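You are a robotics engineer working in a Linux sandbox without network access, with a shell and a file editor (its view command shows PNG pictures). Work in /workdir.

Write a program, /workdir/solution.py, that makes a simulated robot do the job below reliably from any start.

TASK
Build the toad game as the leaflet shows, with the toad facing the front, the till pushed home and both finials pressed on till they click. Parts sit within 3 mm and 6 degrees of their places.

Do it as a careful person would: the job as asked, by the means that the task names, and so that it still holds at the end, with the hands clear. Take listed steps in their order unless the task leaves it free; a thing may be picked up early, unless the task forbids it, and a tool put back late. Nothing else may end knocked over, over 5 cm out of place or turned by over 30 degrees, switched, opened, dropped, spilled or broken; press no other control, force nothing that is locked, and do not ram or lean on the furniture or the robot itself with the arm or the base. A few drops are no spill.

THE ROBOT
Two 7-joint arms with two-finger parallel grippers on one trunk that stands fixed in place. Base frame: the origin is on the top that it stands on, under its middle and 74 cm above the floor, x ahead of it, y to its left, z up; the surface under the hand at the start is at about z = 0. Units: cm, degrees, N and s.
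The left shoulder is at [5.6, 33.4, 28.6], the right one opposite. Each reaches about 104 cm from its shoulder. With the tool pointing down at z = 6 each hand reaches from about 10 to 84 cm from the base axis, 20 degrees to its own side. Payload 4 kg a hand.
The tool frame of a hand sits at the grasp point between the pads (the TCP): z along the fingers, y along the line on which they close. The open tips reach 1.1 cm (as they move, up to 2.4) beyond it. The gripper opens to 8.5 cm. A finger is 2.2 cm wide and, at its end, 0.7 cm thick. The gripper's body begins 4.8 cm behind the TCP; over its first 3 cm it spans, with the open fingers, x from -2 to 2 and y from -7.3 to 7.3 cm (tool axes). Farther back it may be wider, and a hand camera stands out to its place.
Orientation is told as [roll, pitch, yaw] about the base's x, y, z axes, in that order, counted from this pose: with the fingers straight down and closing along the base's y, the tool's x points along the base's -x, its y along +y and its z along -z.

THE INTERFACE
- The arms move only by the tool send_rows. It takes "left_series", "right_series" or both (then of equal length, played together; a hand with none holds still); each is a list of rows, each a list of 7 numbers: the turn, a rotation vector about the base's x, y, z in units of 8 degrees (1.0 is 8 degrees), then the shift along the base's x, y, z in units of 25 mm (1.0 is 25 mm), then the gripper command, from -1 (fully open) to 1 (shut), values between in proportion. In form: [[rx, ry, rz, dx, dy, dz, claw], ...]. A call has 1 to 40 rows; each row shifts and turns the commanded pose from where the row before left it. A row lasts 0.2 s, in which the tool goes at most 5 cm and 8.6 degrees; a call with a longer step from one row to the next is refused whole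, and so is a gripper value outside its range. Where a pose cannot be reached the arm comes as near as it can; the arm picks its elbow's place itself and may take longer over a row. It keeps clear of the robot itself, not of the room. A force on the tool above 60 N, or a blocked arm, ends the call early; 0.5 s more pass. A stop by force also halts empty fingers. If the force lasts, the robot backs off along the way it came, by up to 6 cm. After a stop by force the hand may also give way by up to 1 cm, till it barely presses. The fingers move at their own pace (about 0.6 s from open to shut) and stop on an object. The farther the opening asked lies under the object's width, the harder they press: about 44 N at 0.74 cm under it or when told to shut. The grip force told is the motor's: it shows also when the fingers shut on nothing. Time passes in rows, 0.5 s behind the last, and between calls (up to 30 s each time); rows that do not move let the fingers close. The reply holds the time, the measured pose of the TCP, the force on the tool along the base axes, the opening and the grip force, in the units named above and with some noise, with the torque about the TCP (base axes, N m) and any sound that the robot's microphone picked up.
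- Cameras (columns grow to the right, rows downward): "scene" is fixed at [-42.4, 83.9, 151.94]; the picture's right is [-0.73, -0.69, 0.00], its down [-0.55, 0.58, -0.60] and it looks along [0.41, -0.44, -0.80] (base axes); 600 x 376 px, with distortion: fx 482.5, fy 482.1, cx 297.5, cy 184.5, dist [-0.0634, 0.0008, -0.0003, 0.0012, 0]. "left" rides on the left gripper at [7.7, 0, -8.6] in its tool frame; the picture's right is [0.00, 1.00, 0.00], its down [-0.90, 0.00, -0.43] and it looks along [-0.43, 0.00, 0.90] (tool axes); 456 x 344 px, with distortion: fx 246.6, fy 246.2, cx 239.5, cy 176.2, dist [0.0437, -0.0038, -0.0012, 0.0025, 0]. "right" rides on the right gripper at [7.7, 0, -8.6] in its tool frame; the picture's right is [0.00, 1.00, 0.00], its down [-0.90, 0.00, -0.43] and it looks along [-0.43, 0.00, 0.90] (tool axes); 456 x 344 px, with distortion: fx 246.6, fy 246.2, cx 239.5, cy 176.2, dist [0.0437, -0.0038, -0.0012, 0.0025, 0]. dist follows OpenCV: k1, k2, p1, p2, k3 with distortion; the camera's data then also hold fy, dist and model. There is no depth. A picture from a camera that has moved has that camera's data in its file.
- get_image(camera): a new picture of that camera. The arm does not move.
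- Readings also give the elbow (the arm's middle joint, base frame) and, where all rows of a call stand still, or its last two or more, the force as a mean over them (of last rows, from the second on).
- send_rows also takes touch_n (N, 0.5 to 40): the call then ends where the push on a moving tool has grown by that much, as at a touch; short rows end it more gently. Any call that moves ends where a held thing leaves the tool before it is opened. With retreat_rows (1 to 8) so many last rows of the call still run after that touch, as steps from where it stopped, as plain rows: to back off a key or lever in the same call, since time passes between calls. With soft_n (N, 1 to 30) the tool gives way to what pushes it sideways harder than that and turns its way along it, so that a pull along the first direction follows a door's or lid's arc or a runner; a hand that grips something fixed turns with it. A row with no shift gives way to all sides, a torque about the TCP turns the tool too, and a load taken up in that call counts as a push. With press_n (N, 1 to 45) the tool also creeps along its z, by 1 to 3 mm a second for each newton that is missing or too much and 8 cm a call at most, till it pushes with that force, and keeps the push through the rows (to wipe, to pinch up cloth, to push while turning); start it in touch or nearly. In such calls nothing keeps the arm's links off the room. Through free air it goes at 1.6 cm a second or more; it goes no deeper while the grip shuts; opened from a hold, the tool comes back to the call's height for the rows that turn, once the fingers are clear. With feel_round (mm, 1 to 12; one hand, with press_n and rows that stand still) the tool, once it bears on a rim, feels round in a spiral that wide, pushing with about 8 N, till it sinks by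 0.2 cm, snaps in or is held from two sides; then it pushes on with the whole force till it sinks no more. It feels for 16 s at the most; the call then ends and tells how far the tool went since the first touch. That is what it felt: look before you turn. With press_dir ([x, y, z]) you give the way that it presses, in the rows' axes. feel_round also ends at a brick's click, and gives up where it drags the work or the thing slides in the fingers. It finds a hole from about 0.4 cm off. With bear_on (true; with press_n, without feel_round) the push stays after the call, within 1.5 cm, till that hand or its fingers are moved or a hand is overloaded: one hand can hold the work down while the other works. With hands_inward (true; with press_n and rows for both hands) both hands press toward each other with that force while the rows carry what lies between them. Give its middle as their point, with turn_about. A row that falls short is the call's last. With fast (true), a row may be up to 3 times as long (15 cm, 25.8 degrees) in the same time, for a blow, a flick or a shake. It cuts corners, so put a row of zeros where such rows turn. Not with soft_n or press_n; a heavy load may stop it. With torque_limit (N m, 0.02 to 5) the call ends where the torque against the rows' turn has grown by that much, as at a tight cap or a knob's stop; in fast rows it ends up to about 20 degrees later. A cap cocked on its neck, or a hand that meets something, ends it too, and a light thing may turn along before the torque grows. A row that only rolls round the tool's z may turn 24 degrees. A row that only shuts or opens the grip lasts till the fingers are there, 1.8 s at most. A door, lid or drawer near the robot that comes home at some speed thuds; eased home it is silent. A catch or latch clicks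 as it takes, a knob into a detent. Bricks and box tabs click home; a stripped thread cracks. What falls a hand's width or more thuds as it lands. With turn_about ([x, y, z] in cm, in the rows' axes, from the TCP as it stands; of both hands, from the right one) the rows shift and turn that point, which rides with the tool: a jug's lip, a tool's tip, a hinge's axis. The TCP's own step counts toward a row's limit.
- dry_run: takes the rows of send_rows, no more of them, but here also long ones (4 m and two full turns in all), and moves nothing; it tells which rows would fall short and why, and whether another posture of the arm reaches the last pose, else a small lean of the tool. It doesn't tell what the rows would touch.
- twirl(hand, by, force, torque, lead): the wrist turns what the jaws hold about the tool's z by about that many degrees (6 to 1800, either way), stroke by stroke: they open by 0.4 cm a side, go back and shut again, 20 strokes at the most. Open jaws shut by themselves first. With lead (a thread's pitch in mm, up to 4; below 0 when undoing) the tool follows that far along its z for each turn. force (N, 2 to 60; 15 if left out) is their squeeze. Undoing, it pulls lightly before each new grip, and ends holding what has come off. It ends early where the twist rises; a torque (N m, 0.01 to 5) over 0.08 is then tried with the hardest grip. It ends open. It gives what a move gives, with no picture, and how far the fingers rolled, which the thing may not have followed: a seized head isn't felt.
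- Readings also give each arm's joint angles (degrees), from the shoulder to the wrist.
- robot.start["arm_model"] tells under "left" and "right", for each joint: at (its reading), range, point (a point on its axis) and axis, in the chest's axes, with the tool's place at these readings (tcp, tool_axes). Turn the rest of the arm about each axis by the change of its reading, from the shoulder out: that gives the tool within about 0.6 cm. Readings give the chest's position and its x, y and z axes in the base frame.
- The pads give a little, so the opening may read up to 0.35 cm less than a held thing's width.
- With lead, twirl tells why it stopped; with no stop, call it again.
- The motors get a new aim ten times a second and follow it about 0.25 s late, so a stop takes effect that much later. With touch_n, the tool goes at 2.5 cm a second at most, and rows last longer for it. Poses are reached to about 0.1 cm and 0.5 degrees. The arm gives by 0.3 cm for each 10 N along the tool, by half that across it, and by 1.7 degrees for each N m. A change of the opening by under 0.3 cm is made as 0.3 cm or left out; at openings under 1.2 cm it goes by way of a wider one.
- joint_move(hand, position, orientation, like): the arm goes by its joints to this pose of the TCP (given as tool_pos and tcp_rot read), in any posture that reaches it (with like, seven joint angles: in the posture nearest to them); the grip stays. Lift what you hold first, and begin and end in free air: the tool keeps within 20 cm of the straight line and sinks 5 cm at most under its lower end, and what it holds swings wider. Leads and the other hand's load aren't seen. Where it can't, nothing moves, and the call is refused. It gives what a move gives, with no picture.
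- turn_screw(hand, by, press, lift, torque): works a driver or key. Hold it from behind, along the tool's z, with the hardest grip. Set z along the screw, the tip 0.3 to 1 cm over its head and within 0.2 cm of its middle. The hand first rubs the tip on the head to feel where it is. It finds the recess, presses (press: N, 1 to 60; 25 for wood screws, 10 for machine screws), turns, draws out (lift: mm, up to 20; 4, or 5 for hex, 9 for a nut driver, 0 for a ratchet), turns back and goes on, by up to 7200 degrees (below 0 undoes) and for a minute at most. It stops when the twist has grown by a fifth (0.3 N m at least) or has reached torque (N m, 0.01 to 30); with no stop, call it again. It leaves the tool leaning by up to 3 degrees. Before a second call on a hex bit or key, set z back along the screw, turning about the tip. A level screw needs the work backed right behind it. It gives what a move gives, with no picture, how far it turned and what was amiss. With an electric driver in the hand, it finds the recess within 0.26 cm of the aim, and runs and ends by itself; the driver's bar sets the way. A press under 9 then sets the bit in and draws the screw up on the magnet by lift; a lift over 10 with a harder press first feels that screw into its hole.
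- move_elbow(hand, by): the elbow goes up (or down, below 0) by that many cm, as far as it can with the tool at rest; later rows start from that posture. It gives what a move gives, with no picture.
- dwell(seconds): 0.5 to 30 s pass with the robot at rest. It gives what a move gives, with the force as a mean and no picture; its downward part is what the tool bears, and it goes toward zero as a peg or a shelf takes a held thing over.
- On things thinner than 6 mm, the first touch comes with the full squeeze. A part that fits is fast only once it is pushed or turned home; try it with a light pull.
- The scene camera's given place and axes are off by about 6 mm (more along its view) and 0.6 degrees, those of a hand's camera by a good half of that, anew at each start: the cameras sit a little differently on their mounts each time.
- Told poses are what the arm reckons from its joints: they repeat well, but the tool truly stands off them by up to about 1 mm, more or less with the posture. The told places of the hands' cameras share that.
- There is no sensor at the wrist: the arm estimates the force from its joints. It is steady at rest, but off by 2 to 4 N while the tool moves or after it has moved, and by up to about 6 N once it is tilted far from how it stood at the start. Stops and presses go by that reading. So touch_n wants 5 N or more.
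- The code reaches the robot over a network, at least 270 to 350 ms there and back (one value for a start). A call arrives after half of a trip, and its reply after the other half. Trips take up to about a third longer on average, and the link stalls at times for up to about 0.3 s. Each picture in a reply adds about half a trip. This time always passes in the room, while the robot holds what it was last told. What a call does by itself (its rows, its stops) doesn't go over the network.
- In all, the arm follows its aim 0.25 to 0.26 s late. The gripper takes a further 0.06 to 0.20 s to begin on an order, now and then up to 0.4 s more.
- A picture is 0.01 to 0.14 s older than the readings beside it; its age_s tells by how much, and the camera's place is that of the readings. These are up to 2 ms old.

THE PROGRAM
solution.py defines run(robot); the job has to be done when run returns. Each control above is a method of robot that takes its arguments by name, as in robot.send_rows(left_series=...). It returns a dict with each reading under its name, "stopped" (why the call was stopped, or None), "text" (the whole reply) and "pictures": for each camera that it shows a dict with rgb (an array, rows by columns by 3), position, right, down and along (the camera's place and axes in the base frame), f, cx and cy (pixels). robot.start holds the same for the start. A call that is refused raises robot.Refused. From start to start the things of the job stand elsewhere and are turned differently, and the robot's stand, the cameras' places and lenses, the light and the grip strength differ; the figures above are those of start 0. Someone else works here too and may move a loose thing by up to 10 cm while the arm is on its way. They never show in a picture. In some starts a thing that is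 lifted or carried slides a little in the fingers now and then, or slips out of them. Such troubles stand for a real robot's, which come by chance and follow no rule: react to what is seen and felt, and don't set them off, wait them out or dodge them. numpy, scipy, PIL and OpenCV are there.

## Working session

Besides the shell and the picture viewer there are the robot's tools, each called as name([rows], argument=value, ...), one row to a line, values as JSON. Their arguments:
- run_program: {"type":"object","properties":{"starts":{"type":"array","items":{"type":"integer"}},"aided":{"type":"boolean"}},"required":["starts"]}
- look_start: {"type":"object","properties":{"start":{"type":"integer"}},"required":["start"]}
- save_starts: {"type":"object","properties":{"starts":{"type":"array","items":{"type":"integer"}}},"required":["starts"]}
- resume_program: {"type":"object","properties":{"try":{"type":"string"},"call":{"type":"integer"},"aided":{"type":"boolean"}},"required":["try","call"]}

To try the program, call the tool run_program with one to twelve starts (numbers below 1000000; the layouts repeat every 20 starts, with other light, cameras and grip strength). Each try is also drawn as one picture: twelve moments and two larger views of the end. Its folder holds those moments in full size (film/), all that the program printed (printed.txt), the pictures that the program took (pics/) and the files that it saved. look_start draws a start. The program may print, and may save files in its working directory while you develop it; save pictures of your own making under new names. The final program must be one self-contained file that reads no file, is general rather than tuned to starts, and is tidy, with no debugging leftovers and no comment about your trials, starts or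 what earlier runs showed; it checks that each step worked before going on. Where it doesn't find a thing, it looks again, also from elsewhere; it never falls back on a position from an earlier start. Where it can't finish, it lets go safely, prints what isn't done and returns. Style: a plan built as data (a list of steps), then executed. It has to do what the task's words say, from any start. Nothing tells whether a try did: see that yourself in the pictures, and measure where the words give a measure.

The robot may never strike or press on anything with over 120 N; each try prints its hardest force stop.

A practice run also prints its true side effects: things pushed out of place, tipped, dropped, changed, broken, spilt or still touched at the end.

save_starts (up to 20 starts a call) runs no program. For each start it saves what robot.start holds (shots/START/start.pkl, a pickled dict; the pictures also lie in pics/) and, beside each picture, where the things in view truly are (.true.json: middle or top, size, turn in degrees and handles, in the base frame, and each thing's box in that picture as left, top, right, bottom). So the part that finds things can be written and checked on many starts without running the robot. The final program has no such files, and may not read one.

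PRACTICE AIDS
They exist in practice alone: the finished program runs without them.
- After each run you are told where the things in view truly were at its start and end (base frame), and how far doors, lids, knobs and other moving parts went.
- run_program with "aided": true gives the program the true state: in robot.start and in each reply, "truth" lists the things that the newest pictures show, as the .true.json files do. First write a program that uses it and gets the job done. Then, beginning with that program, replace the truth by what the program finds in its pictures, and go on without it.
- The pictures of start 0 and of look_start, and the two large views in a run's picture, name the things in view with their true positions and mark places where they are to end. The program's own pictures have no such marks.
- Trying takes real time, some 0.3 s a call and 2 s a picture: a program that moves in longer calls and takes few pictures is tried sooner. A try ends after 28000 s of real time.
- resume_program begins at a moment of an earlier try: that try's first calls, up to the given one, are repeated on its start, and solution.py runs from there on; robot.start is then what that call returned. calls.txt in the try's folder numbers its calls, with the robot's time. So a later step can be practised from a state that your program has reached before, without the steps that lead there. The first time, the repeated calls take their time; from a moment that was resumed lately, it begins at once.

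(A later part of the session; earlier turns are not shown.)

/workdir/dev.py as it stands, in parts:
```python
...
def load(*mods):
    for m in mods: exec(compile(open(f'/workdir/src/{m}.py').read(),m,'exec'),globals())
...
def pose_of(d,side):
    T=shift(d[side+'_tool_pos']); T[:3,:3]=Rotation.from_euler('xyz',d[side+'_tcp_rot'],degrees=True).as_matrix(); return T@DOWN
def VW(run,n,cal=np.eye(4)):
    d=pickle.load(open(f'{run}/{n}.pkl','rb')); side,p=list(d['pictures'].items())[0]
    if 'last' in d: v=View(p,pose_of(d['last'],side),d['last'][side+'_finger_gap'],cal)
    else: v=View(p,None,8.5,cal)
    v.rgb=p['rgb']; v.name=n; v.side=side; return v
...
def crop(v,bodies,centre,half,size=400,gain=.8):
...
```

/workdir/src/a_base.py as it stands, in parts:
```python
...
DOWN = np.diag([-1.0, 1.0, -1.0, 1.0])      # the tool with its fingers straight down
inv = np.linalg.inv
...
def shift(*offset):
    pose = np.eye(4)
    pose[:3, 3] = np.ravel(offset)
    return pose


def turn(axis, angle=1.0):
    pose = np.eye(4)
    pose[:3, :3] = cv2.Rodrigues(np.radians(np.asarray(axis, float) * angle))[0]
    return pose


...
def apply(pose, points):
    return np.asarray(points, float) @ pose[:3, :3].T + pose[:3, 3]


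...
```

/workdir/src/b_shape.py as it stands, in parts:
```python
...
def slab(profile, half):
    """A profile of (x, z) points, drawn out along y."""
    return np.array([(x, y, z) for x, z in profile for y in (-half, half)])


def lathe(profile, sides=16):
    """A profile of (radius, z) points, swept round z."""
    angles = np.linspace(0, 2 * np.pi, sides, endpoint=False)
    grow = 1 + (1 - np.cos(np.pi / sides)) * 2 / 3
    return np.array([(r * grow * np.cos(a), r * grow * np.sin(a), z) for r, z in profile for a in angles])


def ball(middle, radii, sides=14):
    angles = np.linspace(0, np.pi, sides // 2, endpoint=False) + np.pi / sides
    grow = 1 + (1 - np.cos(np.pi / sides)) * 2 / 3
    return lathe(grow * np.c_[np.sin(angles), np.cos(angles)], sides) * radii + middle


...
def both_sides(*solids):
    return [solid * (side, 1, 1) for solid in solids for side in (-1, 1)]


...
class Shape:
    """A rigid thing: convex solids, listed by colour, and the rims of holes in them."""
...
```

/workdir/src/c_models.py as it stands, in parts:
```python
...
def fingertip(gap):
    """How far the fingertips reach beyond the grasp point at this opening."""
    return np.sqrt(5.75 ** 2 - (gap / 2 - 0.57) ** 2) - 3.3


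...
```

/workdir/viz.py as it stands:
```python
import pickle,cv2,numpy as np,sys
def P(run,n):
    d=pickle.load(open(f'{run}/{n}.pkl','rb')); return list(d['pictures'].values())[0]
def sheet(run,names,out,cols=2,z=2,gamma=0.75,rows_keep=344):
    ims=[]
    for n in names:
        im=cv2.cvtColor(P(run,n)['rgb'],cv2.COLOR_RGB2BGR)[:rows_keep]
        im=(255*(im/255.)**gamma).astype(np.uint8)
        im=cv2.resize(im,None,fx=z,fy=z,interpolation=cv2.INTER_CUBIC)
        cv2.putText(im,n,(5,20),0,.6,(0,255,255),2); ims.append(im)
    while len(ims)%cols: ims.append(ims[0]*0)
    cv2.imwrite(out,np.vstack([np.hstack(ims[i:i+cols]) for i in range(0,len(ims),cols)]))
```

run_program(starts=[12,6,9,13], aided=true)

```text
start 12: the program ran to its end; ended at 137 s after 55 calls; force stops 0; side effects: none; picture: runs/006_start12/film.png
truly, at the start (base frame, cm): toad game cabinet middle [21.8, -0.2, 7.9], turned -92.0 degrees; back wall middle [29.0, 29.5, 5.0], turned 0.0 degrees; side wall middle [29.0, 24.0, 4.6], turned 0.0 degrees; side wall middle [29.0, 18.5, 4.6], turned 0.0 degrees; brass toad middle [31.9, -21.4, 3.5], turned -96.0 degrees; brass mill middle [38.2, -22.0, 1.9], turned -96.0 degrees; brass bridge middle [31.8, -28.6, 2.7], turned -6.0 degrees; brass bridge middle [31.2, -33.8, 2.7], turned -6.0 degrees; score till middle [23.2, -26.5, 2.3], turned -96.0 degrees; brass finial middle [37.3, -27.0, 1.9], turned 132.0 degrees; brass finial middle [38.9, -32.1, 1.9], turned -11.0 degrees; toad game leaflet middle [56.4, -31.3, 13.3], turned -92.0 degrees; brass parts board middle [29.7, -27.2, 1.0], turned -96.0 degrees
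truly, at the end (base frame, cm): toad game cabinet middle [22.0, 2.5, 7.9], turned -92.0 degrees; back wall middle [29.0, 29.5, 5.0], turned 0.0 degrees; side wall middle [29.0, 24.0, 4.6], turned 0.0 degrees; side wall middle [29.0, 18.5, 4.6], turned 0.0 degrees; brass toad middle [31.9, -21.4, 3.5], turned -96.0 degrees; brass mill middle [38.2, -22.0, 1.9], turned -96.0 degrees; brass bridge middle [31.8, -28.6, 2.7], turned -6.0 degrees; brass bridge middle [31.2, -33.8, 2.7], turned -6.0 degrees; score till middle [23.2, -26.5, 2.3], turned -96.0 degrees; brass finial middle [37.3, -27.0, 1.9], turned 132.0 degrees; brass finial middle [38.9, -32.1, 1.9], turned -11.0 degrees; brass parts board middle [29.7, -27.2, 1.0], turned -96.0 degrees; wall board rack middle [29.0, 24.0, 1.1], turned -90.0 degrees; toad game leaflet middle [56.4, -31.3, 13.3], turned -92.0 degrees
 [-100, -44, -62, 122, -38, 84, -130]  []
88 right travel off [0.28 0.37] [23.65, -0.1, 25.79] F [0.1, 0.3, 1.0] gap 8.52 q [-93, -14, -144, 102, -9, 66, 132]  []
91 right travel off [0.09 0.36] [21.83, -2.24, 26.07] F [1.3, 0.4, 0.3] gap 8.52 q [-76, -13, -125, 106, -12, 67, 44]  []
95 right travel off [0.06 0.3 ] [19.79, -0.2, 25.94] F [1.3, 0.3, 1.7] gap 8.52 q [-61, -23, -105, 104, -24, 71, -38]  []
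98 right travel off [0.1 0.5] [28.68, -27.27, 23.93] F [0.4, 0.7, 0.4] gap 8.52 q [-42, -6, -50, 124, -6, 61, -4]  []
101 right travel off [0.08 0.14] [16.98, 0.07, 25.97] F [1.0, 0.4, 0.9] gap 8.52 q [-53, -25, -98, 105, -26, 73, -38]  []
104 right travel off [0.13 0.25] [16.96, -14.05, 26.11] F [2.1, -0.4, 0.8] gap 8.52 q [-31, -28, -57, 122, -25, 75, -61]  []
107 right travel off [0.09 0.36] [20.07, -4.95, 25.96] F [1.7, 0.5, 1.9] gap 8.52 q [-54, -18, -97, 110, -19, 69, -36]  []
12 0 0 every row is in reach
10 0 0 every row is in reach
8 0 0 every row is in reach
6 0 0 right hand would fall short: row 1 (row 1: the arm would meet the robot's body; short by 0.5 cm and 0.0 degrees; no clear posture reaches the last pose from here; it does with the tool turned by [-11.0, 11.0, 0.0] degrees about the base axes)
10 -6 0 every row is in reach
10 6 0 every row is in reach
8 0 15 every row is in reach
8 -8 0 every row is in reach
[ 21.31140705 -14.19147158   4.5       ]
113 right travel off [0.11 0.36] [21.21, -14.2, 25.97] F [1.6, 0.7, 1.8] gap 0.0 q [-52, -35, -62, 120, -31, 80, -91]  []
122 right down [21.36, -14.22, 4.51] F [0.7, 0.1, 1.7] gap 0.0 q [-85, -47, -107, 142, -70, 48, -60]  []
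124 right push [21.38, -13.58, 4.53] F [1.2, 0.3, 1.7] gap 0.0 q [-84, -47, -107, 141, -69, 48, -62]  []
125 right push [21.4, -12.97, 4.55] F [0.4, 0.5, 1.8] gap 0.0 q [-83, -47, -107, 140, -69, 49, -64]  []
127 right push [21.39, -12.54, 4.53] F [1.3, -5.5, 1.6] gap 0.0 q [-82, -48, -107, 140, -69, 49, -65]  []
128 right push [21.44, -12.04, 4.61] F [0.3, -6.8, 5.0] gap 0.0 q [-82, -48, -107, 139, -69, 49, -66]  []
130 right push [21.5, -11.49, 4.65] F [1.3, -8.4, 4.9] gap 0.0 q [-81, -48, -107, 138, -69, 50, -67]  []
131 right push [21.49, -10.87, 4.65] F [0.5, -8.4, 4.4] gap 0.0 q [-81, -48, -107, 137, -68, 50, -69]  []
133 right push [21.56, -10.3, 4.68] F [0.3, -9.8, 6.2] gap 0.0 q [-80, -48, -107, 136, -68, 51, -70]  []
134 right push [21.51, -9.83, 4.69] F [0.2, -11.1, 8.4] gap 0.0 q [-80, -49, -107, 136, -68, 51, -71]  []
real 1798442456.275462 1798442804.1358278

start 6: the program ran to its end; ended at 70 s after 28 calls; force stops 0; side effects: none; picture: runs/006_start6/film.png
truly, at the start (base frame, cm): toad game cabinet middle [32.1, 9.0, 7.9], turned 178.0 degrees; back wall middle [34.0, 34.5, 5.0], turned 0.0 degrees; side wall middle [34.0, 29.0, 4.6], turned 0.0 degrees; side wall middle [34.0, 23.5, 4.6], turned 0.0 degrees; brass toad middle [37.7, -16.8, 3.5], turned -95.0 degrees; brass mill middle [44.1, -17.4, 1.9], turned -95.0 degrees; brass bridge middle [37.7, -24.0, 2.7], turned -5.0 degrees; brass bridge middle [36.9, -27.0, 2.7], turned -175.0 degrees; score till middle [29.1, -22.0, 2.3], turned -95.0 degrees; brass finial middle [43.8, -25.9, 2.4], turned -95.0 degrees; brass finial middle [43.4, -30.4, 2.4], turned -95.0 degrees; toad game leaflet middle [61.3, -24.8, 13.3], turned -91.0 degrees; brass parts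 board middle [35.6, -22.6, 1.0], turned -95.0 degrees; wall board rack middle [34.0, 29.0, 1.1], turned -90.0 degrees
truly, at the end (base frame, cm): toad game cabinet middle [32.1, 9.0, 7.9], turned 178.0 degrees; back wall middle [34.0, 34.5, 5.0], turned 0.0 degrees; side wall middle [34.0, 29.0, 4.6], turned 0.0 degrees; side wall middle [34.0, 23.5, 4.6], turned 0.0 degrees; brass toad middle [37.7, -16.8, 3.5], turned -95.0 degrees; brass mill middle [44.1, -17.4, 1.9], turned -95.0 degrees; brass bridge middle [37.7, -24.0, 2.7], turned -5.0 degrees; brass bridge middle [36.9, -27.0, 2.7], turned -175.0 degrees; score till middle [29.1, -22.0, 2.3], turned -95.0 degrees; brass finial middle [43.8, -25.9, 2.4], turned -95.0 degrees; brass finial middle [43.4, -30.4, 2.4], turned -95.0 degrees; brass parts board middle [35.6, -22.6, 1.0], turned -95.0 degrees; toad game leaflet middle [61.3, -24.8, 13.3], turned -91.0 degrees; wall board rack middle [34.0, 29.0, 1.1], turned -90.0 degrees
14 left travel off [0.22 0.25] [33.8, 28.08, 41.99] F [-0.9, -1.6, -0.8] gap 8.52 q [-95, -27, -62, 89, -24, 103, -151]  []
17 right travel off [0.09 0.17] [33.92, -21.99, 42.03] F [-0.2, -1.1, 0.7] gap 8.52 q [-52, 22, -105, 86, 22, 99, 130]  []
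20 right travel off [0.16 0.28] [33.13, -49.94, 33.92] F [-0.9, -0.6, 0.1] gap 8.52 q [-93, 39, -108, 97, 37, 95, 120]  []
31 left travel off [0.33 0.49] [34.32, 9.21, 25.86] F [0.2, -0.2, -1.1] gap 8.52 q [-8, 59, -109, 101, 55, 100, 79]  []
39 left travel off [0.24 0.36] [31.92, 7.01, 25.84] F [0.7, -0.1, 0.3] gap 8.52 q [13, 15, -41, 103, 11, 66, -147]  []
43 left travel off [0.09 0.24] [30.07, 9.09, 26.0] F [-0.8, -0.7, 0.1] gap 8.52 q [-6, 17, -64, 106, 17, 67, -63]  []
46 left travel off [0.07 0.32] [33.06, 28.99, 26.96] F [-0.3, -0.4, 0.2] gap 8.52 q [-54, -1, -61, 114, 0, 66, -6]  []
49 left travel off [0.05 0.25] [34.02, 24.96, 26.99] F [-0.9, 0.9, 1.2] gap 8.52 q [-52, 6, -72, 112, 7, 66, 67]  []
53 left travel off [0.07 0.54] [33.04, 51.94, 34.0] F [0.4, 0.0, -0.4] gap 8.52 q [-81, 6, -50, 96, 4, 80, 75]  []
55 right travel off [0.15 0.1 ] [36.54, -22.47, 24.03] F [0.2, -1.3, 1.0] gap 8.52 q [-41, 36, -92, 111, 37, 74, 117]  []
59 right travel off [0.23 0.3 ] [34.21, 8.8, 26.05] F [-0.7, -0.8, 0.6] gap 8.52 q [23, 44, -67, 76, 40, 85, 93]  []
63 right travel off [0.1  0.22] [32.02, 7.06, 25.99] F [0.6, -0.1, 1.0] gap 8.52 q [30, 32, -46, 82, 23, 76, 13]  []
67 right travel off [0.08 0.14] [30.12, 8.92, 25.99] F [-0.8, -1.0, 1.2] gap 8.52 q [45, 28, -24, 81, 12, 73, -70]  []
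70 right travel off [0.08 0.22] [34.57, -22.67, 24.02] F [1.1, 0.1, 0.4] gap 8.52 q [6, 5, -14, 115, 1, 60, -21]  []
real 1798442456.194208 1798442636.5126317

start 9: the program ran to its end; ended at 76 s after 28 calls; force stops 0; side effects: none; picture: runs/006_start9/film.png
truly, at the start (base frame, cm): toad game cabinet middle [31.9, 0.4, 7.9], turned 5.0 degrees; back wall middle [29.0, 34.5, 5.0], turned 0.0 degrees; side wall middle [29.0, 29.0, 4.6], turned 0.0 degrees; side wall middle [29.0, 23.5, 4.6], turned 0.0 degrees; brass toad middle [31.1, -16.0, 3.5], turned -90.0 degrees; brass mill middle [37.5, -16.0, 1.9], turned -90.0 degrees; brass bridge middle [33.4, -23.2, 2.7], turned 108.0 degrees; brass bridge middle [31.7, -28.4, 2.7], turned 0.0 degrees; score till middle [23.0, -22.0, 2.3], turned -90.0 degrees; brass finial middle [37.5, -26.5, 1.9], turned -159.0 degrees; brass finial middle [37.7, -30.6, 2.0], turned 55.0 degrees; toad game leaflet middle [56.3, -22.2, 13.3], turned -89.0 degrees; brass parts board middle [29.5, -22.0, 1.0], turned -90.0 degrees; wall board rack middle [29.0, 29.0, 1.1], turned -90.0 degrees
truly, at the end (base frame, cm): toad game cabinet middle [31.9, 0.4, 7.9], turned 5.0 degrees; back wall middle [29.0, 34.5, 5.0], turned 0.0 degrees; side wall middle [29.0, 29.0, 4.6], turned 0.0 degrees; side wall middle [29.0, 23.5, 4.6], turned 0.0 degrees; brass toad middle [31.1, -16.0, 3.5], turned -90.0 degrees; brass mill middle [37.5, -16.0, 1.9], turned -90.0 degrees; brass bridge middle [33.4, -23.2, 2.7], turned 108.0 degrees; brass bridge middle [31.7, -28.4, 2.7], turned 0.0 degrees; score till middle [23.0, -22.0, 2.3], turned -90.0 degrees; brass finial middle [37.5, -26.5, 1.9], turned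 -159.0 degrees; brass finial middle [37.7, -30.6, 2.0], turned 55.0 degrees; brass parts board middle [29.5, -22.0, 1.0], turned -90.0 degrees; toad game leaflet middle [56.3, -22.2, 13.3], turned -89.0 degrees; wall board rack middle [29.0, 29.0, 1.1], turned -90.0 degrees
15 left travel off [0.24 0.32] [33.79, 27.92, 41.92] F [0.2, 0.0, 0.7] gap 8.53 q [-94, -26, -63, 89, -24, 103, -152]  []
18 right travel off [0.01 0.24] [33.99, -22.0, 42.0] F [1.5, 0.6, -0.2] gap 8.53 q [122, -25, 66, 89, 23, 100, 126]  []
21 right travel off [0.18 0.41] [32.97, -50.18, 33.98] F [-0.2, 2.0, -0.1] gap 8.53 q [84, -43, 65, 100, 38, 98, 116]  []
32 left travel off [0.23 0.32] [33.85, 0.35, 25.78] F [-0.1, -0.2, 0.9] gap 8.53 q [-112, -21, -150, 92, -11, 70, 145]  []
40 left travel off [0.21 0.42] [31.75, -1.71, 26.09] F [-0.3, 0.5, 1.0] gap 8.53 q [-82, -49, -86, 90, -49, 93, -95]  []
44 left travel off [0.07 0.41] [29.92, 0.47, 26.01] F [1.2, -0.5, -0.5] gap 8.53 q [-81, -32, -104, 96, -32, 78, -18]  []
47 left travel off [0.07 0.36] [27.97, 29.03, 26.94] F [0.5, 1.1, 0.3] gap 8.53 q [-53, -14, -49, 121, -11, 69, 9]  []
51 left travel off [0.11 0.2 ] [29.07, 24.92, 26.97] F [-0.2, 1.9, 0.1] gap 8.53 q [-31, -7, -43, 118, -6, 67, 80]  []
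55 left travel off [0.09 0.42] [33.05, 51.96, 34.07] F [0.1, -0.8, 1.3] gap 8.53 q [-48, 4, -14, 97, 1, 80, 80]  []
57 right travel off [0.18 0.71] [30.48, -21.83, 23.96] F [-0.7, -0.4, 1.0] gap 8.53 q [127, -30, 74, 122, 32, 71, 113]  []
63 right travel off [0.64 3.71] [33.95, -0.24, 26.0] F [0.3, 1.0, 1.1] gap 8.53 q [176, -43, 92, 96, 43, 80, 91]  []
68 right travel off [0.44 3.87] [31.99, -1.17, 25.99] F [2.1, -0.8, -1.0] gap 8.53 q [176, -42, 92, 97, 39, 81, 2]  []
72 right travel off [0.46 5.12] [29.9, -0.04, 26.14] F [0.7, -0.5, 1.7] gap 8.53 q [176, -34, 98, 100, 32, 73, -85]  []
76 right travel off [0.72 4.35] [28.48, -21.28, 23.94] F [-0.2, -0.6, 0.1] gap 8.53 q [103, -6, 66, 123, 11, 63, -42]  []
real 1798442457.3735788 1798442657.1385536

start 13: the program ran to its end; ended at 69 s after 28 calls; force stops 0; side effects: none; picture: runs/006_start13/film.png
truly, at the start (base frame, cm): toad game cabinet middle [34.5, 4.2, 7.9], turned 33.0 degrees; back wall middle [34.0, 34.5, 5.0], turned 0.0 degrees; side wall middle [34.0, 29.0, 4.6], turned 0.0 degrees; side wall middle [34.0, 23.5, 4.6], turned 0.0 degrees; brass toad middle [37.9, -16.1, 3.5], turned -90.0 degrees; brass mill middle [44.3, -16.1, 1.9], turned -90.0 degrees; brass bridge middle [38.5, -23.3, 2.7], turned 0.0 degrees; brass bridge middle [38.5, -28.5, 2.7], turned 0.0 degrees; score till middle [27.9, -22.2, 2.3], turned -62.0 degrees; brass finial middle [44.8, -24.6, 2.4], turned -90.0 degrees; brass finial middle [44.8, -29.1, 2.4], turned -90.0 degrees; toad game leaflet middle [60.8, -26.3, 13.3], turned -90.0 degrees; brass parts board middle [36.3, -22.1, 1.0], turned -90.0 degrees; wall board rack middle [34.0, 29.0, 1.1], turned -90.0 degrees
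truly, at the end (base frame, cm): toad game cabinet middle [34.5, 4.2, 7.9], turned 33.0 degrees; back wall middle [34.0, 34.5, 5.0], turned 0.0 degrees; side wall middle [34.0, 29.0, 4.6], turned 0.0 degrees; side wall middle [34.0, 23.5, 4.6], turned 0.0 degrees; brass toad middle [37.9, -16.1, 3.5], turned -90.0 degrees; brass mill middle [44.3, -16.1, 1.9], turned -90.0 degrees; brass bridge middle [38.5, -23.3, 2.7], turned 0.0 degrees; brass bridge middle [38.5, -28.5, 2.7], turned 0.0 degrees; score till middle [27.9, -22.2, 2.3], turned -62.0 degrees; brass finial middle [44.8, -24.6, 2.4], turned -90.0 degrees; brass finial middle [44.8, -29.1, 2.4], turned -90.0 degrees; brass parts board middle [36.3, -22.1, 1.0], turned -90.0 degrees; toad game leaflet middle [60.8, -26.3, 13.3], turned -90.0 degrees; wall board rack middle [34.0, 29.0, 1.1], turned -90.0 degrees
15 left travel off [0.11 0.28] [33.96, 27.91, 41.95] F [-1.8, 1.7, 2.1] gap 8.51 q [-83, -15, -68, 88, -14, 98, -167]  []
18 right travel off [0.06 0.14] [34.05, -22.04, 42.01] F [0.6, 2.0, 0.4] gap 8.51 q [122, -25, 67, 89, 23, 100, 127]  []
22 right travel off [0.19 0.22] [32.97, -49.83, 34.09] F [0.5, 0.0, -0.4] gap 8.51 q [84, -42, 65, 100, 38, 98, 116]  []
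33 left travel off [0.39 0.37] [36.74, 3.91, 25.9] F [-0.3, 1.3, 1.8] gap 8.51 q [0, 59, -103, 92, 58, 100, 82]  []
41 left travel off [0.17 0.36] [34.41, 2.29, 25.88] F [1.1, 1.1, -0.2] gap 8.51 q [20, 22, -38, 94, 14, 69, -151]  []
44 left travel off [0.03 0.1 ] [32.48, 4.22, 25.99] F [0.6, 0.4, 0.6] gap 8.51 q [4, 26, -63, 98, 24, 71, -72]  []
47 left travel off [0.03 0.22] [33.0, 29.0, 27.03] F [-0.2, 1.1, -0.3] gap 8.51 q [-79, 11, -96, 114, 12, 67, -21]  []
51 left travel off [0.09 0.3 ] [33.94, 25.02, 27.06] F [-0.1, 0.9, 0.6] gap 8.51 q [-53, 34, -103, 112, 34, 78, 30]  []
54 left travel off [0.08 0.28] [33.08, 52.01, 33.99] F [0.3, 0.9, 0.5] gap 8.51 q [-93, 41, -107, 96, 39, 97, 31]  []
56 right travel off [0.06 0.2 ] [37.31, -22.04, 24.02] F [0.1, 2.2, 0.6] gap 8.51 q [136, -38, 83, 113, 40, 77, 114]  []
59 right travel off [6.96 0.32] [36.76, -2.73, 25.46] F [0.6, 0.8, 0.3] gap 8.51 q [176, -44, 94, 95, 45, 84, 94]  ['right hand out of reach, approached as far as the arm can: row 5 (row 5: joint 1 at its end (1 is at the shoulder); short by 2.5 cm and 0.0 degrees)']
61 right travel off [ 5.32 85.7 ] [36.81, -2.57, 25.51] F [0.8, 0.6, 0.3] gap 8.51 q [175, -44, 94, 95, 44, 83, 90]  ['right hand out of reach, approached as far as the arm can: row 1 (row 1: joint 1 at its end (1 is at the shoulder); short by 0.4 cm and 3.0 degrees)']
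63 right travel off [  7.83 168.11] [36.87, -2.29, 25.62] F [-0.2, 0.8, 0.0] gap 8.51 q [175, -45, 92, 94, 46, 84, 81]  ['right hand out of reach, approached as far as the arm can: row 2 (row 2: joint 1 at its end (1 is at the shoulder); short by 0.5 cm and 7.0 degrees)']
68 right travel off [0.18 0.62] [35.38, -22.14, 24.16] F [0.1, 2.3, -0.4] gap 8.51 q [144, -7, 122, 116, 7, 60, -26]  []
real 1798442454.8301094 1798442629.3845453
```

```bash
cd /workdir; ls runs; grep real runs/*/printed.txt
```

```text
002_start0
003_start0
004_start0
005_start0
006_start12
006_start13
006_start6
006_start9
runs/006_start12/printed.txt:real 1798442456.275462 1798442804.1358278
runs/006_start13/printed.txt:real 1798442454.8301094 1798442629.3845453
runs/006_start6/printed.txt:real 1798442456.194208 1798442636.5126317
runs/006_start9/printed.txt:real 1798442457.3735788 1798442657.1385536
```

```bash
cd /workdir; python - <<'E'
import viz,cv2,numpy as np
viz.sheet('runs/006_start12',['l_over','r_over','l_cal0','l_cal1','l_rack0','l_rack1','r_board0','r_board1','r_mast0','r_mast1','r_cal1','r_cal2'],'tmp/a.png',cols=4,z=1,gamma=1)
viz.sheet('runs/006_start9',['l_over','r_over','l_rack0','r_board0'],'tmp/b.png',cols=4,z=1,gamma=1)
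viz.sheet('runs/006_start13',['l_over','r_over','l_rack1','r_board1'],'tmp/c.png',cols=4,z=1,gamma=1)
cv2.imwrite('tmp/a.png',np.vstack([cv2.imread('tmp/a.png'),cv2.imread('tmp/b.png'),cv2.imread('tmp/c.png')]))
import pickle
for s in range(20):
    d=pickle.load(open(f'shots/{s}/start.pkl','rb')); print(s,d['left_joint angles'],d['right_joint angles'],d['left_tcp_rot'],d['right_tcp_rot'],d['arm_model']['left']['point'][0],d['arm_model']['right']['point'][0])
E
```

```text
0 [-45.5, 26.5, -92.0, 89.1, 26.5, 91.7, 134.1] [-8.8, 20.0, -46.1, 90.3, 14.9, 75.9, 141.0] [0.0, 0.0, 0.0] [-0.1, -0.1, 0.2] [6.0, 33.0, -12.83] [6.0, -33.0, -12.83]
1 [-2.1, 11.7, -28.7, 87.4, 5.6, 82.3, 153.3] [-36.0, 32.9, -74.7, 86.5, 31.7, 84.6, 140.8] [0.0, 0.0, -0.1] [0.1, -0.1, 0.0] [6.0, 33.0, -12.83] [6.0, -33.0, -12.83]
2 [-16.8, 9.4, -37.5, 100.8, 6.1, 71.8, 157.8] [1.6, 21.1, -36.9, 86.0, 12.8, 77.2, 140.5] [0.1, 0.0, 0.0] [0.0, 0.0, 0.0] [6.0, 33.0, -12.83] [6.0, -33.0, -12.83]
3 [-6.9, 19.6, -42.1, 93.0, 13.6, 72.7, 142.4] [-38.4, 32.4, -75.3, 88.4, 31.4, 83.5, 141.7] [0.0, 0.0, 0.0] [0.0, 0.0, -0.1] [6.0, 33.0, -12.83] [6.0, -33.0, -12.83]
4 [16.7, 10.0, -23.9, 88.3, 4.0, 82.6, 139.2] [114.6, -29.8, 72.4, 103.6, 28.3, 86.6, 133.5] [0.0, 0.0, 0.0] [0.0, -0.1, -0.1] [6.0, 33.0, -12.83] [6.0, -33.0, -12.83]
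5 [21.5, 11.3, -20.5, 85.2, 4.0, 84.2, 138.0] [119.7, -28.5, 73.5, 94.4, 27.3, 93.8, 133.6] [0.0, 0.0, 0.0] [0.1, -0.1, -0.1] [6.0, 33.0, -12.83] [6.0, -33.0, -12.83]
6 [5.0, 20.0, -30.0, 89.8, 10.1, 72.7, 143.3] [-46.9, 38.1, -88.5, 92.3, 38.1, 87.2, 136.7] [-0.3, -0.1, 0.3] [0.0, 0.0, -0.1] [6.0, 33.0, -12.83] [6.0, -33.0, -12.83]
7 [25.9, 11.0, -15.3, 82.9, 2.9, 86.6, 139.0] [31.3, 17.4, 57.7, 94.6, -15.1, 76.3, -151.0] [0.0, 0.0, 0.0] [0.0, 0.0, 0.1] [6.0, 33.0, -12.83] [6.0, -33.0, -12.83]
8 [11.3, 35.8, -31.2, 65.3, 17.7, 83.3, 140.4] [115.7, -30.1, 71.5, 101.0, 28.4, 89.5, 132.8] [0.0, 0.0, 0.0] [0.0, -0.1, -0.1] [6.0, 33.0, -12.83] [6.0, -33.0, -12.83]
9 [25.4, 13.5, -18.5, 83.7, 4.3, 83.6, 136.0] [117.9, -41.2, 77.1, 99.2, 40.0, 91.3, 136.1] [0.0, 0.0, 0.0] [0.0, -0.1, -0.2] [6.0, 33.0, -12.83] [6.0, -33.0, -12.83]
10 [32.3, 26.6, -8.2, 61.4, 3.7, 92.2, 140.4] [32.9, 18.7, 61.1, 85.0, -16.3, 85.9, -151.9] [0.0, 0.0, 0.1] [0.0, 0.0, 0.0] [6.0, 33.0, -12.83] [6.0, -33.0, -12.83]
11 [33.9, 29.9, -11.2, 55.0, 5.6, 95.5, 136.9] [119.0, -31.6, 72.6, 101.3, 30.0, 89.1, 130.4] [0.0, 0.0, 0.0] [0.0, -0.1, 0.0] [6.0, 33.0, -12.83] [6.0, -33.0, -12.83]
12 [23.8, 37.9, -17.6, 51.6, 10.7, 91.8, 142.5] [12.1, 13.0, 42.6, 96.8, -9.1, 73.7, -147.6] [0.0, 0.0, 0.0] [0.0, 0.0, 0.0] [6.0, 33.0, -12.83] [6.0, -33.0, -12.83]
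13 [13.5, 35.9, -28.9, 62.8, 16.5, 85.0, 141.0] [117.5, -41.4, 77.4, 100.5, 40.2, 90.2, 136.1] [0.0, 0.0, 0.0] [0.0, -0.1, -0.1] [6.0, 33.0, -12.83] [6.0, -33.0, -12.83]
14 [35.3, 30.2, -9.2, 52.6, 4.6, 97.4, 137.3] [12.7, 19.3, 52.9, 78.1, -15.3, 89.9, -141.3] [-0.1, 0.0, 0.0] [0.0, 0.0, 0.1] [6.0, 33.0, -12.83] [6.0, -33.0, -12.83]
15 [18.2, 36.1, -24.2, 54.4, 14.0, 91.9, 142.3] [118.4, -30.8, 72.4, 99.9, 29.1, 90.2, 131.5] [0.0, 0.0, 0.0] [0.1, 0.0, 0.1] [6.0, 33.0, -12.83] [6.0, -33.0, -12.83]
16 [10.2, 22.6, -27.9, 86.3, 10.6, 73.9, 140.6] [115.4, -26.9, 72.0, 95.0, 25.6, 93.5, 136.2] [0.0, 0.2, 0.1] [0.0, -0.1, -0.1] [6.0, 33.0, -12.83] [6.0, -33.0, -12.83]
17 [33.0, 25.2, -4.9, 60.8, 2.1, 94.2, 142.7] [107.9, -33.0, 62.3, 102.1, 28.9, 94.1, 132.4] [0.0, 0.0, 0.0] [0.0, 0.0, 0.0] [6.0, 33.0, -12.83] [6.0, -33.0, -12.83]
18 [-37.8, 40.6, -77.0, 82.5, 39.4, 87.4, 142.5] [-5.7, 18.4, -43.6, 80.3, 12.6, 86.3, 142.8] [0.0, 0.0, 0.0] [0.0, 0.0, 0.0] [6.0, 33.0, -12.83] [6.0, -33.0, -12.83]
19 [26.1, 32.7, -29.5, 56.0, 15.4, 94.6, 129.7] [17.1, 12.4, 49.8, 92.7, -9.6, 79.4, -146.1] [-0.1, 0.0, 0.0] [0.0, 0.0, 0.0] [6.0, 33.0, -12.83] [6.0, -33.0, -12.83]
```

View /workdir/tmp/a.png

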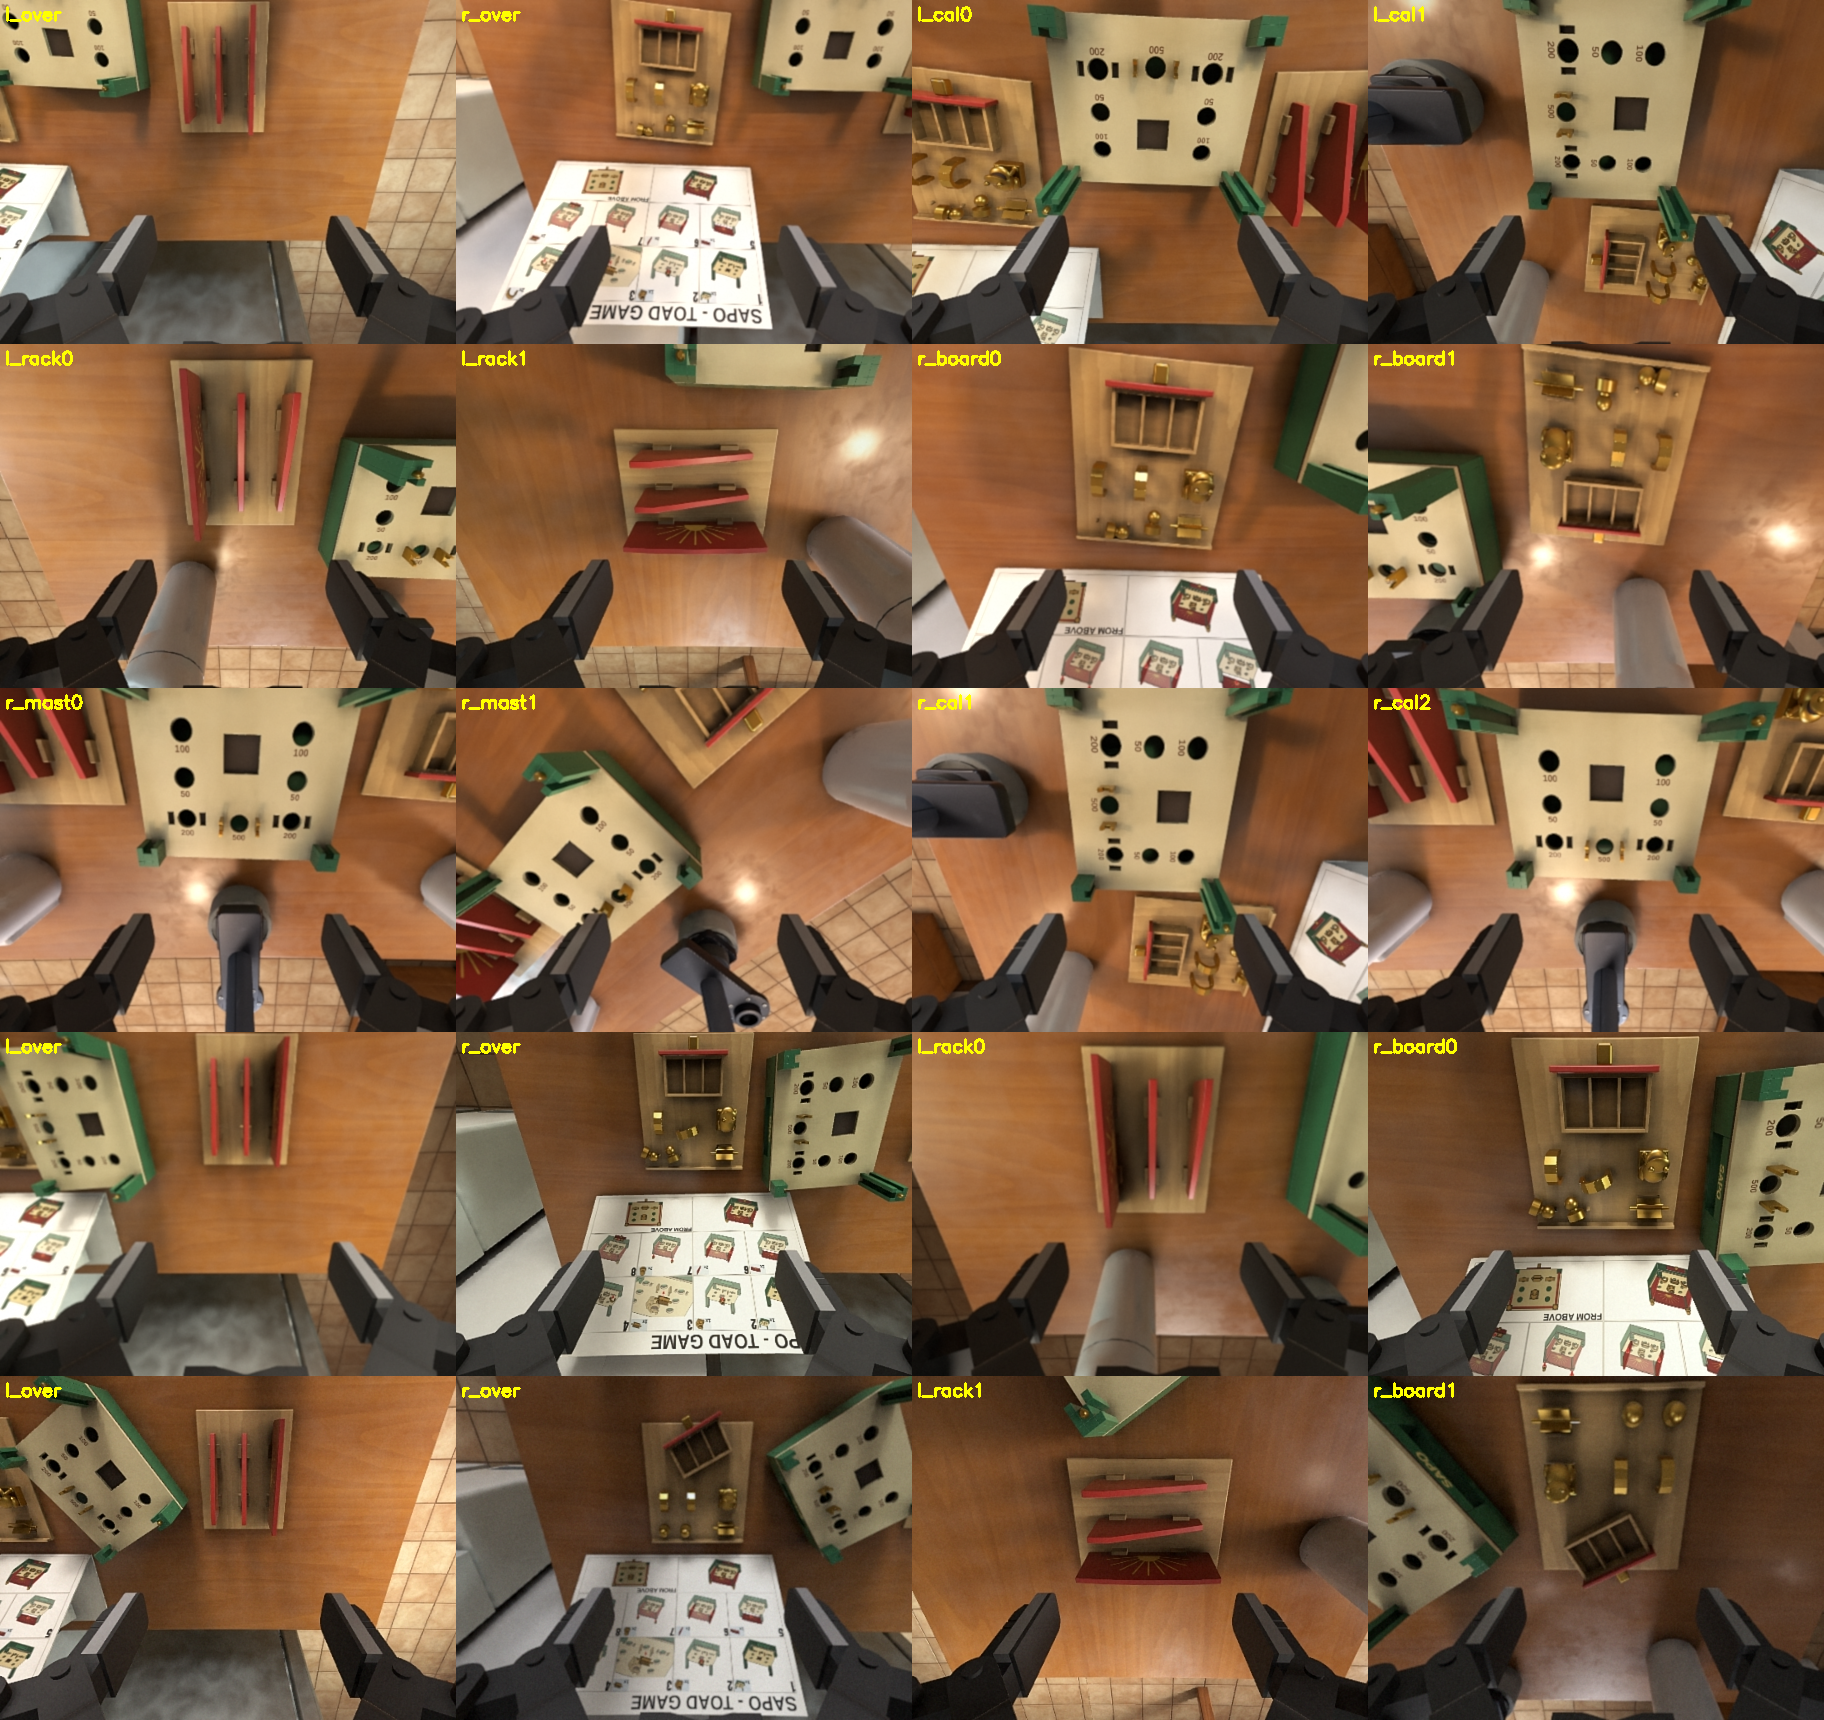

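```bash
cd /workdir; cat > src/c2_parts.py <<'E'
def toad_shape():
    head = apply(shift(0, -0.7, 4.6) @ turn(X, -25), ball((0, 0, 0), (1.3, 1.3, 0.5)))
    return Shape(0.2, brass=[box((-1.8, 1.8), (-1.8, 1.8), (0, 1.4)), ball((0, 0.55, 2.7), (1.5, 1.5, 1.25)),
                             ball((0, -0.95, 3.35), (1.4, 1.35, 0.33)), head,
                             *both_sides(ball((0.82, -0.1, 5.05), 0.32), ball((1.35, 0.8, 2), (0.45, 1, 0.58)),
                                         rod((1.3, -1.3, 1.4), (1.1, -0.8, 3), 0.28, 6))],
                 dark=[ball((0, -0.6, 3.9), (1.1, 1.1, 0.5))])


def mill_shape():
    blade = box((-1.68, 1.68), (-1.45, 1.45), (-0.1, 0.1))
    return Shape(0.2, brass=[rod((-2.7, 0, 0), (2.7, 0, 0), 0.23), apply(turn(X, 45), blade),
                             apply(turn(X, -45), blade)])


def bridge_shape():
    spokes = [np.array([np.cos(a), np.sin(a)]) for a in np.radians(np.arange(0, 181, 30))]
    arch = [slab([radius * spoke + (0, 1.7) for spoke in pair for radius in (1.5, 2.1)], 0.7)
            for pair in zip(spokes, spokes[1:])]
    return Shape(0.2, brass=both_sides(box((1.5, 2.1), (-0.7, 0.7), (0, 1.7))) + arch)


def finial_shape():
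    return Shape(0.2, brass=[lathe([(1.2, 0), (1.2, 1.1)], 24), lathe([(0.55, 1.1), (0.55, 1.8)], 12),
                             ball((0, 0, 2.35), 0.9, 20)])


def till_shape():
    frame = [box((-5, 5), (0, 6), (0, 0.3)), box((-5, 5), (5.6, 6), (0.3, 2.3)),
             *both_sides(box((4.6, 5), (0, 5.6), (0.3, 2.3)), box((1.5, 1.85), (0, 5.6), (0.3, 2.3)))]
    return Shape(0.3, wood=frame, red=[box((-5.6, 5.6), (-0.6, 0), (0, 3))],
                 brass=[box((-0.8, 0.8), (-2.6, -0.6), (0.9, 2.1))])


def back_wall_shape():
    top = [(x, 8.3 - 0.75 * (x / 9.4) ** 2) for x in np.linspace(-9.4, 9.4, 9)]
    return Shape(0.4, red=[slab(top + [(9.4, 0), (-9.4, 0)], 0.4)])


def side_wall_shape():
    return Shape(0.4, red=[slab([(-7.4, 0), (7.4, 0), (7.4, 7.6), (5, 7.6), (-7.4, 2.85)], 0.4)])


TOAD, MILL, BRIDGE, FINIAL, TILL = toad_shape(), mill_shape(), bridge_shape(), finial_shape(), till_shape()
BACK_WALL, SIDE_WALL = back_wall_shape(), side_wall_shape()
BOARD = Shape(0.6, wood=[box((-10, 10), (-11.5, 11.5), (0, 0.8)), box((-10, 10), (11, 11.5), (0.8, 2))])
RACK = Shape(0.6, wood=[box((-11, 11), (-8.5, 8.5), (0, 0.8))]
             + both_sides(*[box((3.2, 5.8), (y + 0.45 * s, y + 0.9 * s), (0.8, 2.2)) for y in (-5.5, 0, 5.5) for s in (-1, 1)]))
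E
cat > m7.py <<'E'
from dev import *
load('c2_parts')
C=pickle.load(open('tmp/cal1.pkl','rb')); r='runs/004_start0'
vs=[VW(r,f'brass{i}',C['right']) for i in range(8)]
for v in vs: print(v.side,v.pose[:3,3].round(1),v.pose[:3,2].round(2))
T=shift(35.75,-7.5,.8)@turn(Z,39)
ims=[crop(v,[(TOAD,T)],apply(T,[0,0,2.7]),4,450) for v in vs]
r='runs/005_start0'
for n in ('toad_show0','toad_show45','toad_show-45','toad_show90'):
    d=pickle.load(open(f'{r}/{n}.pkl','rb')); v=VW(r,n,C['left']); G=shift(0,0,.8+fingertip(3.6))@turn(Z,90)@DOWN
    P=shift(.15,.1,0)@pose_of(d['last'],'right')@inv(G); ims.append(crop(v,[(TOAD,P)],apply(P,[0,0,2.7]),4,450))
sheet(ims,'tmp/a.png')
E
python m7.py
```

```text
right [38.2 -9.6 22.6] [ 0.19 -0.01 -0.98]
right [ 37.5 -16.7  21.4] [ 0.    0.51 -0.86]
right [ 44.6 -10.4  21.4] [-0.51  0.   -0.86]
right [38.3 -6.8 22.3] [-0.01 -0.36 -0.93]
right [ 27.5 -19.9  16.8] [ 0.59  0.58 -0.56]
right [ 48.7 -21.3  15.5] [-0.62  0.62 -0.49]
right [ 37.5 -27.7  12.5] [ 0.    0.95 -0.32]
right [21.2 -9.5 14. ] [ 0.91 -0.01 -0.41]Traceback (most recent call last):
  File "/workdir/m7.py", line 7, in <module>
    ims=[crop(v,[(TOAD,T)],apply(T,[0,0,2.7]),4,450) for v in vs]
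                  ^^^^
NameError: name 'TOAD' is not defined
```

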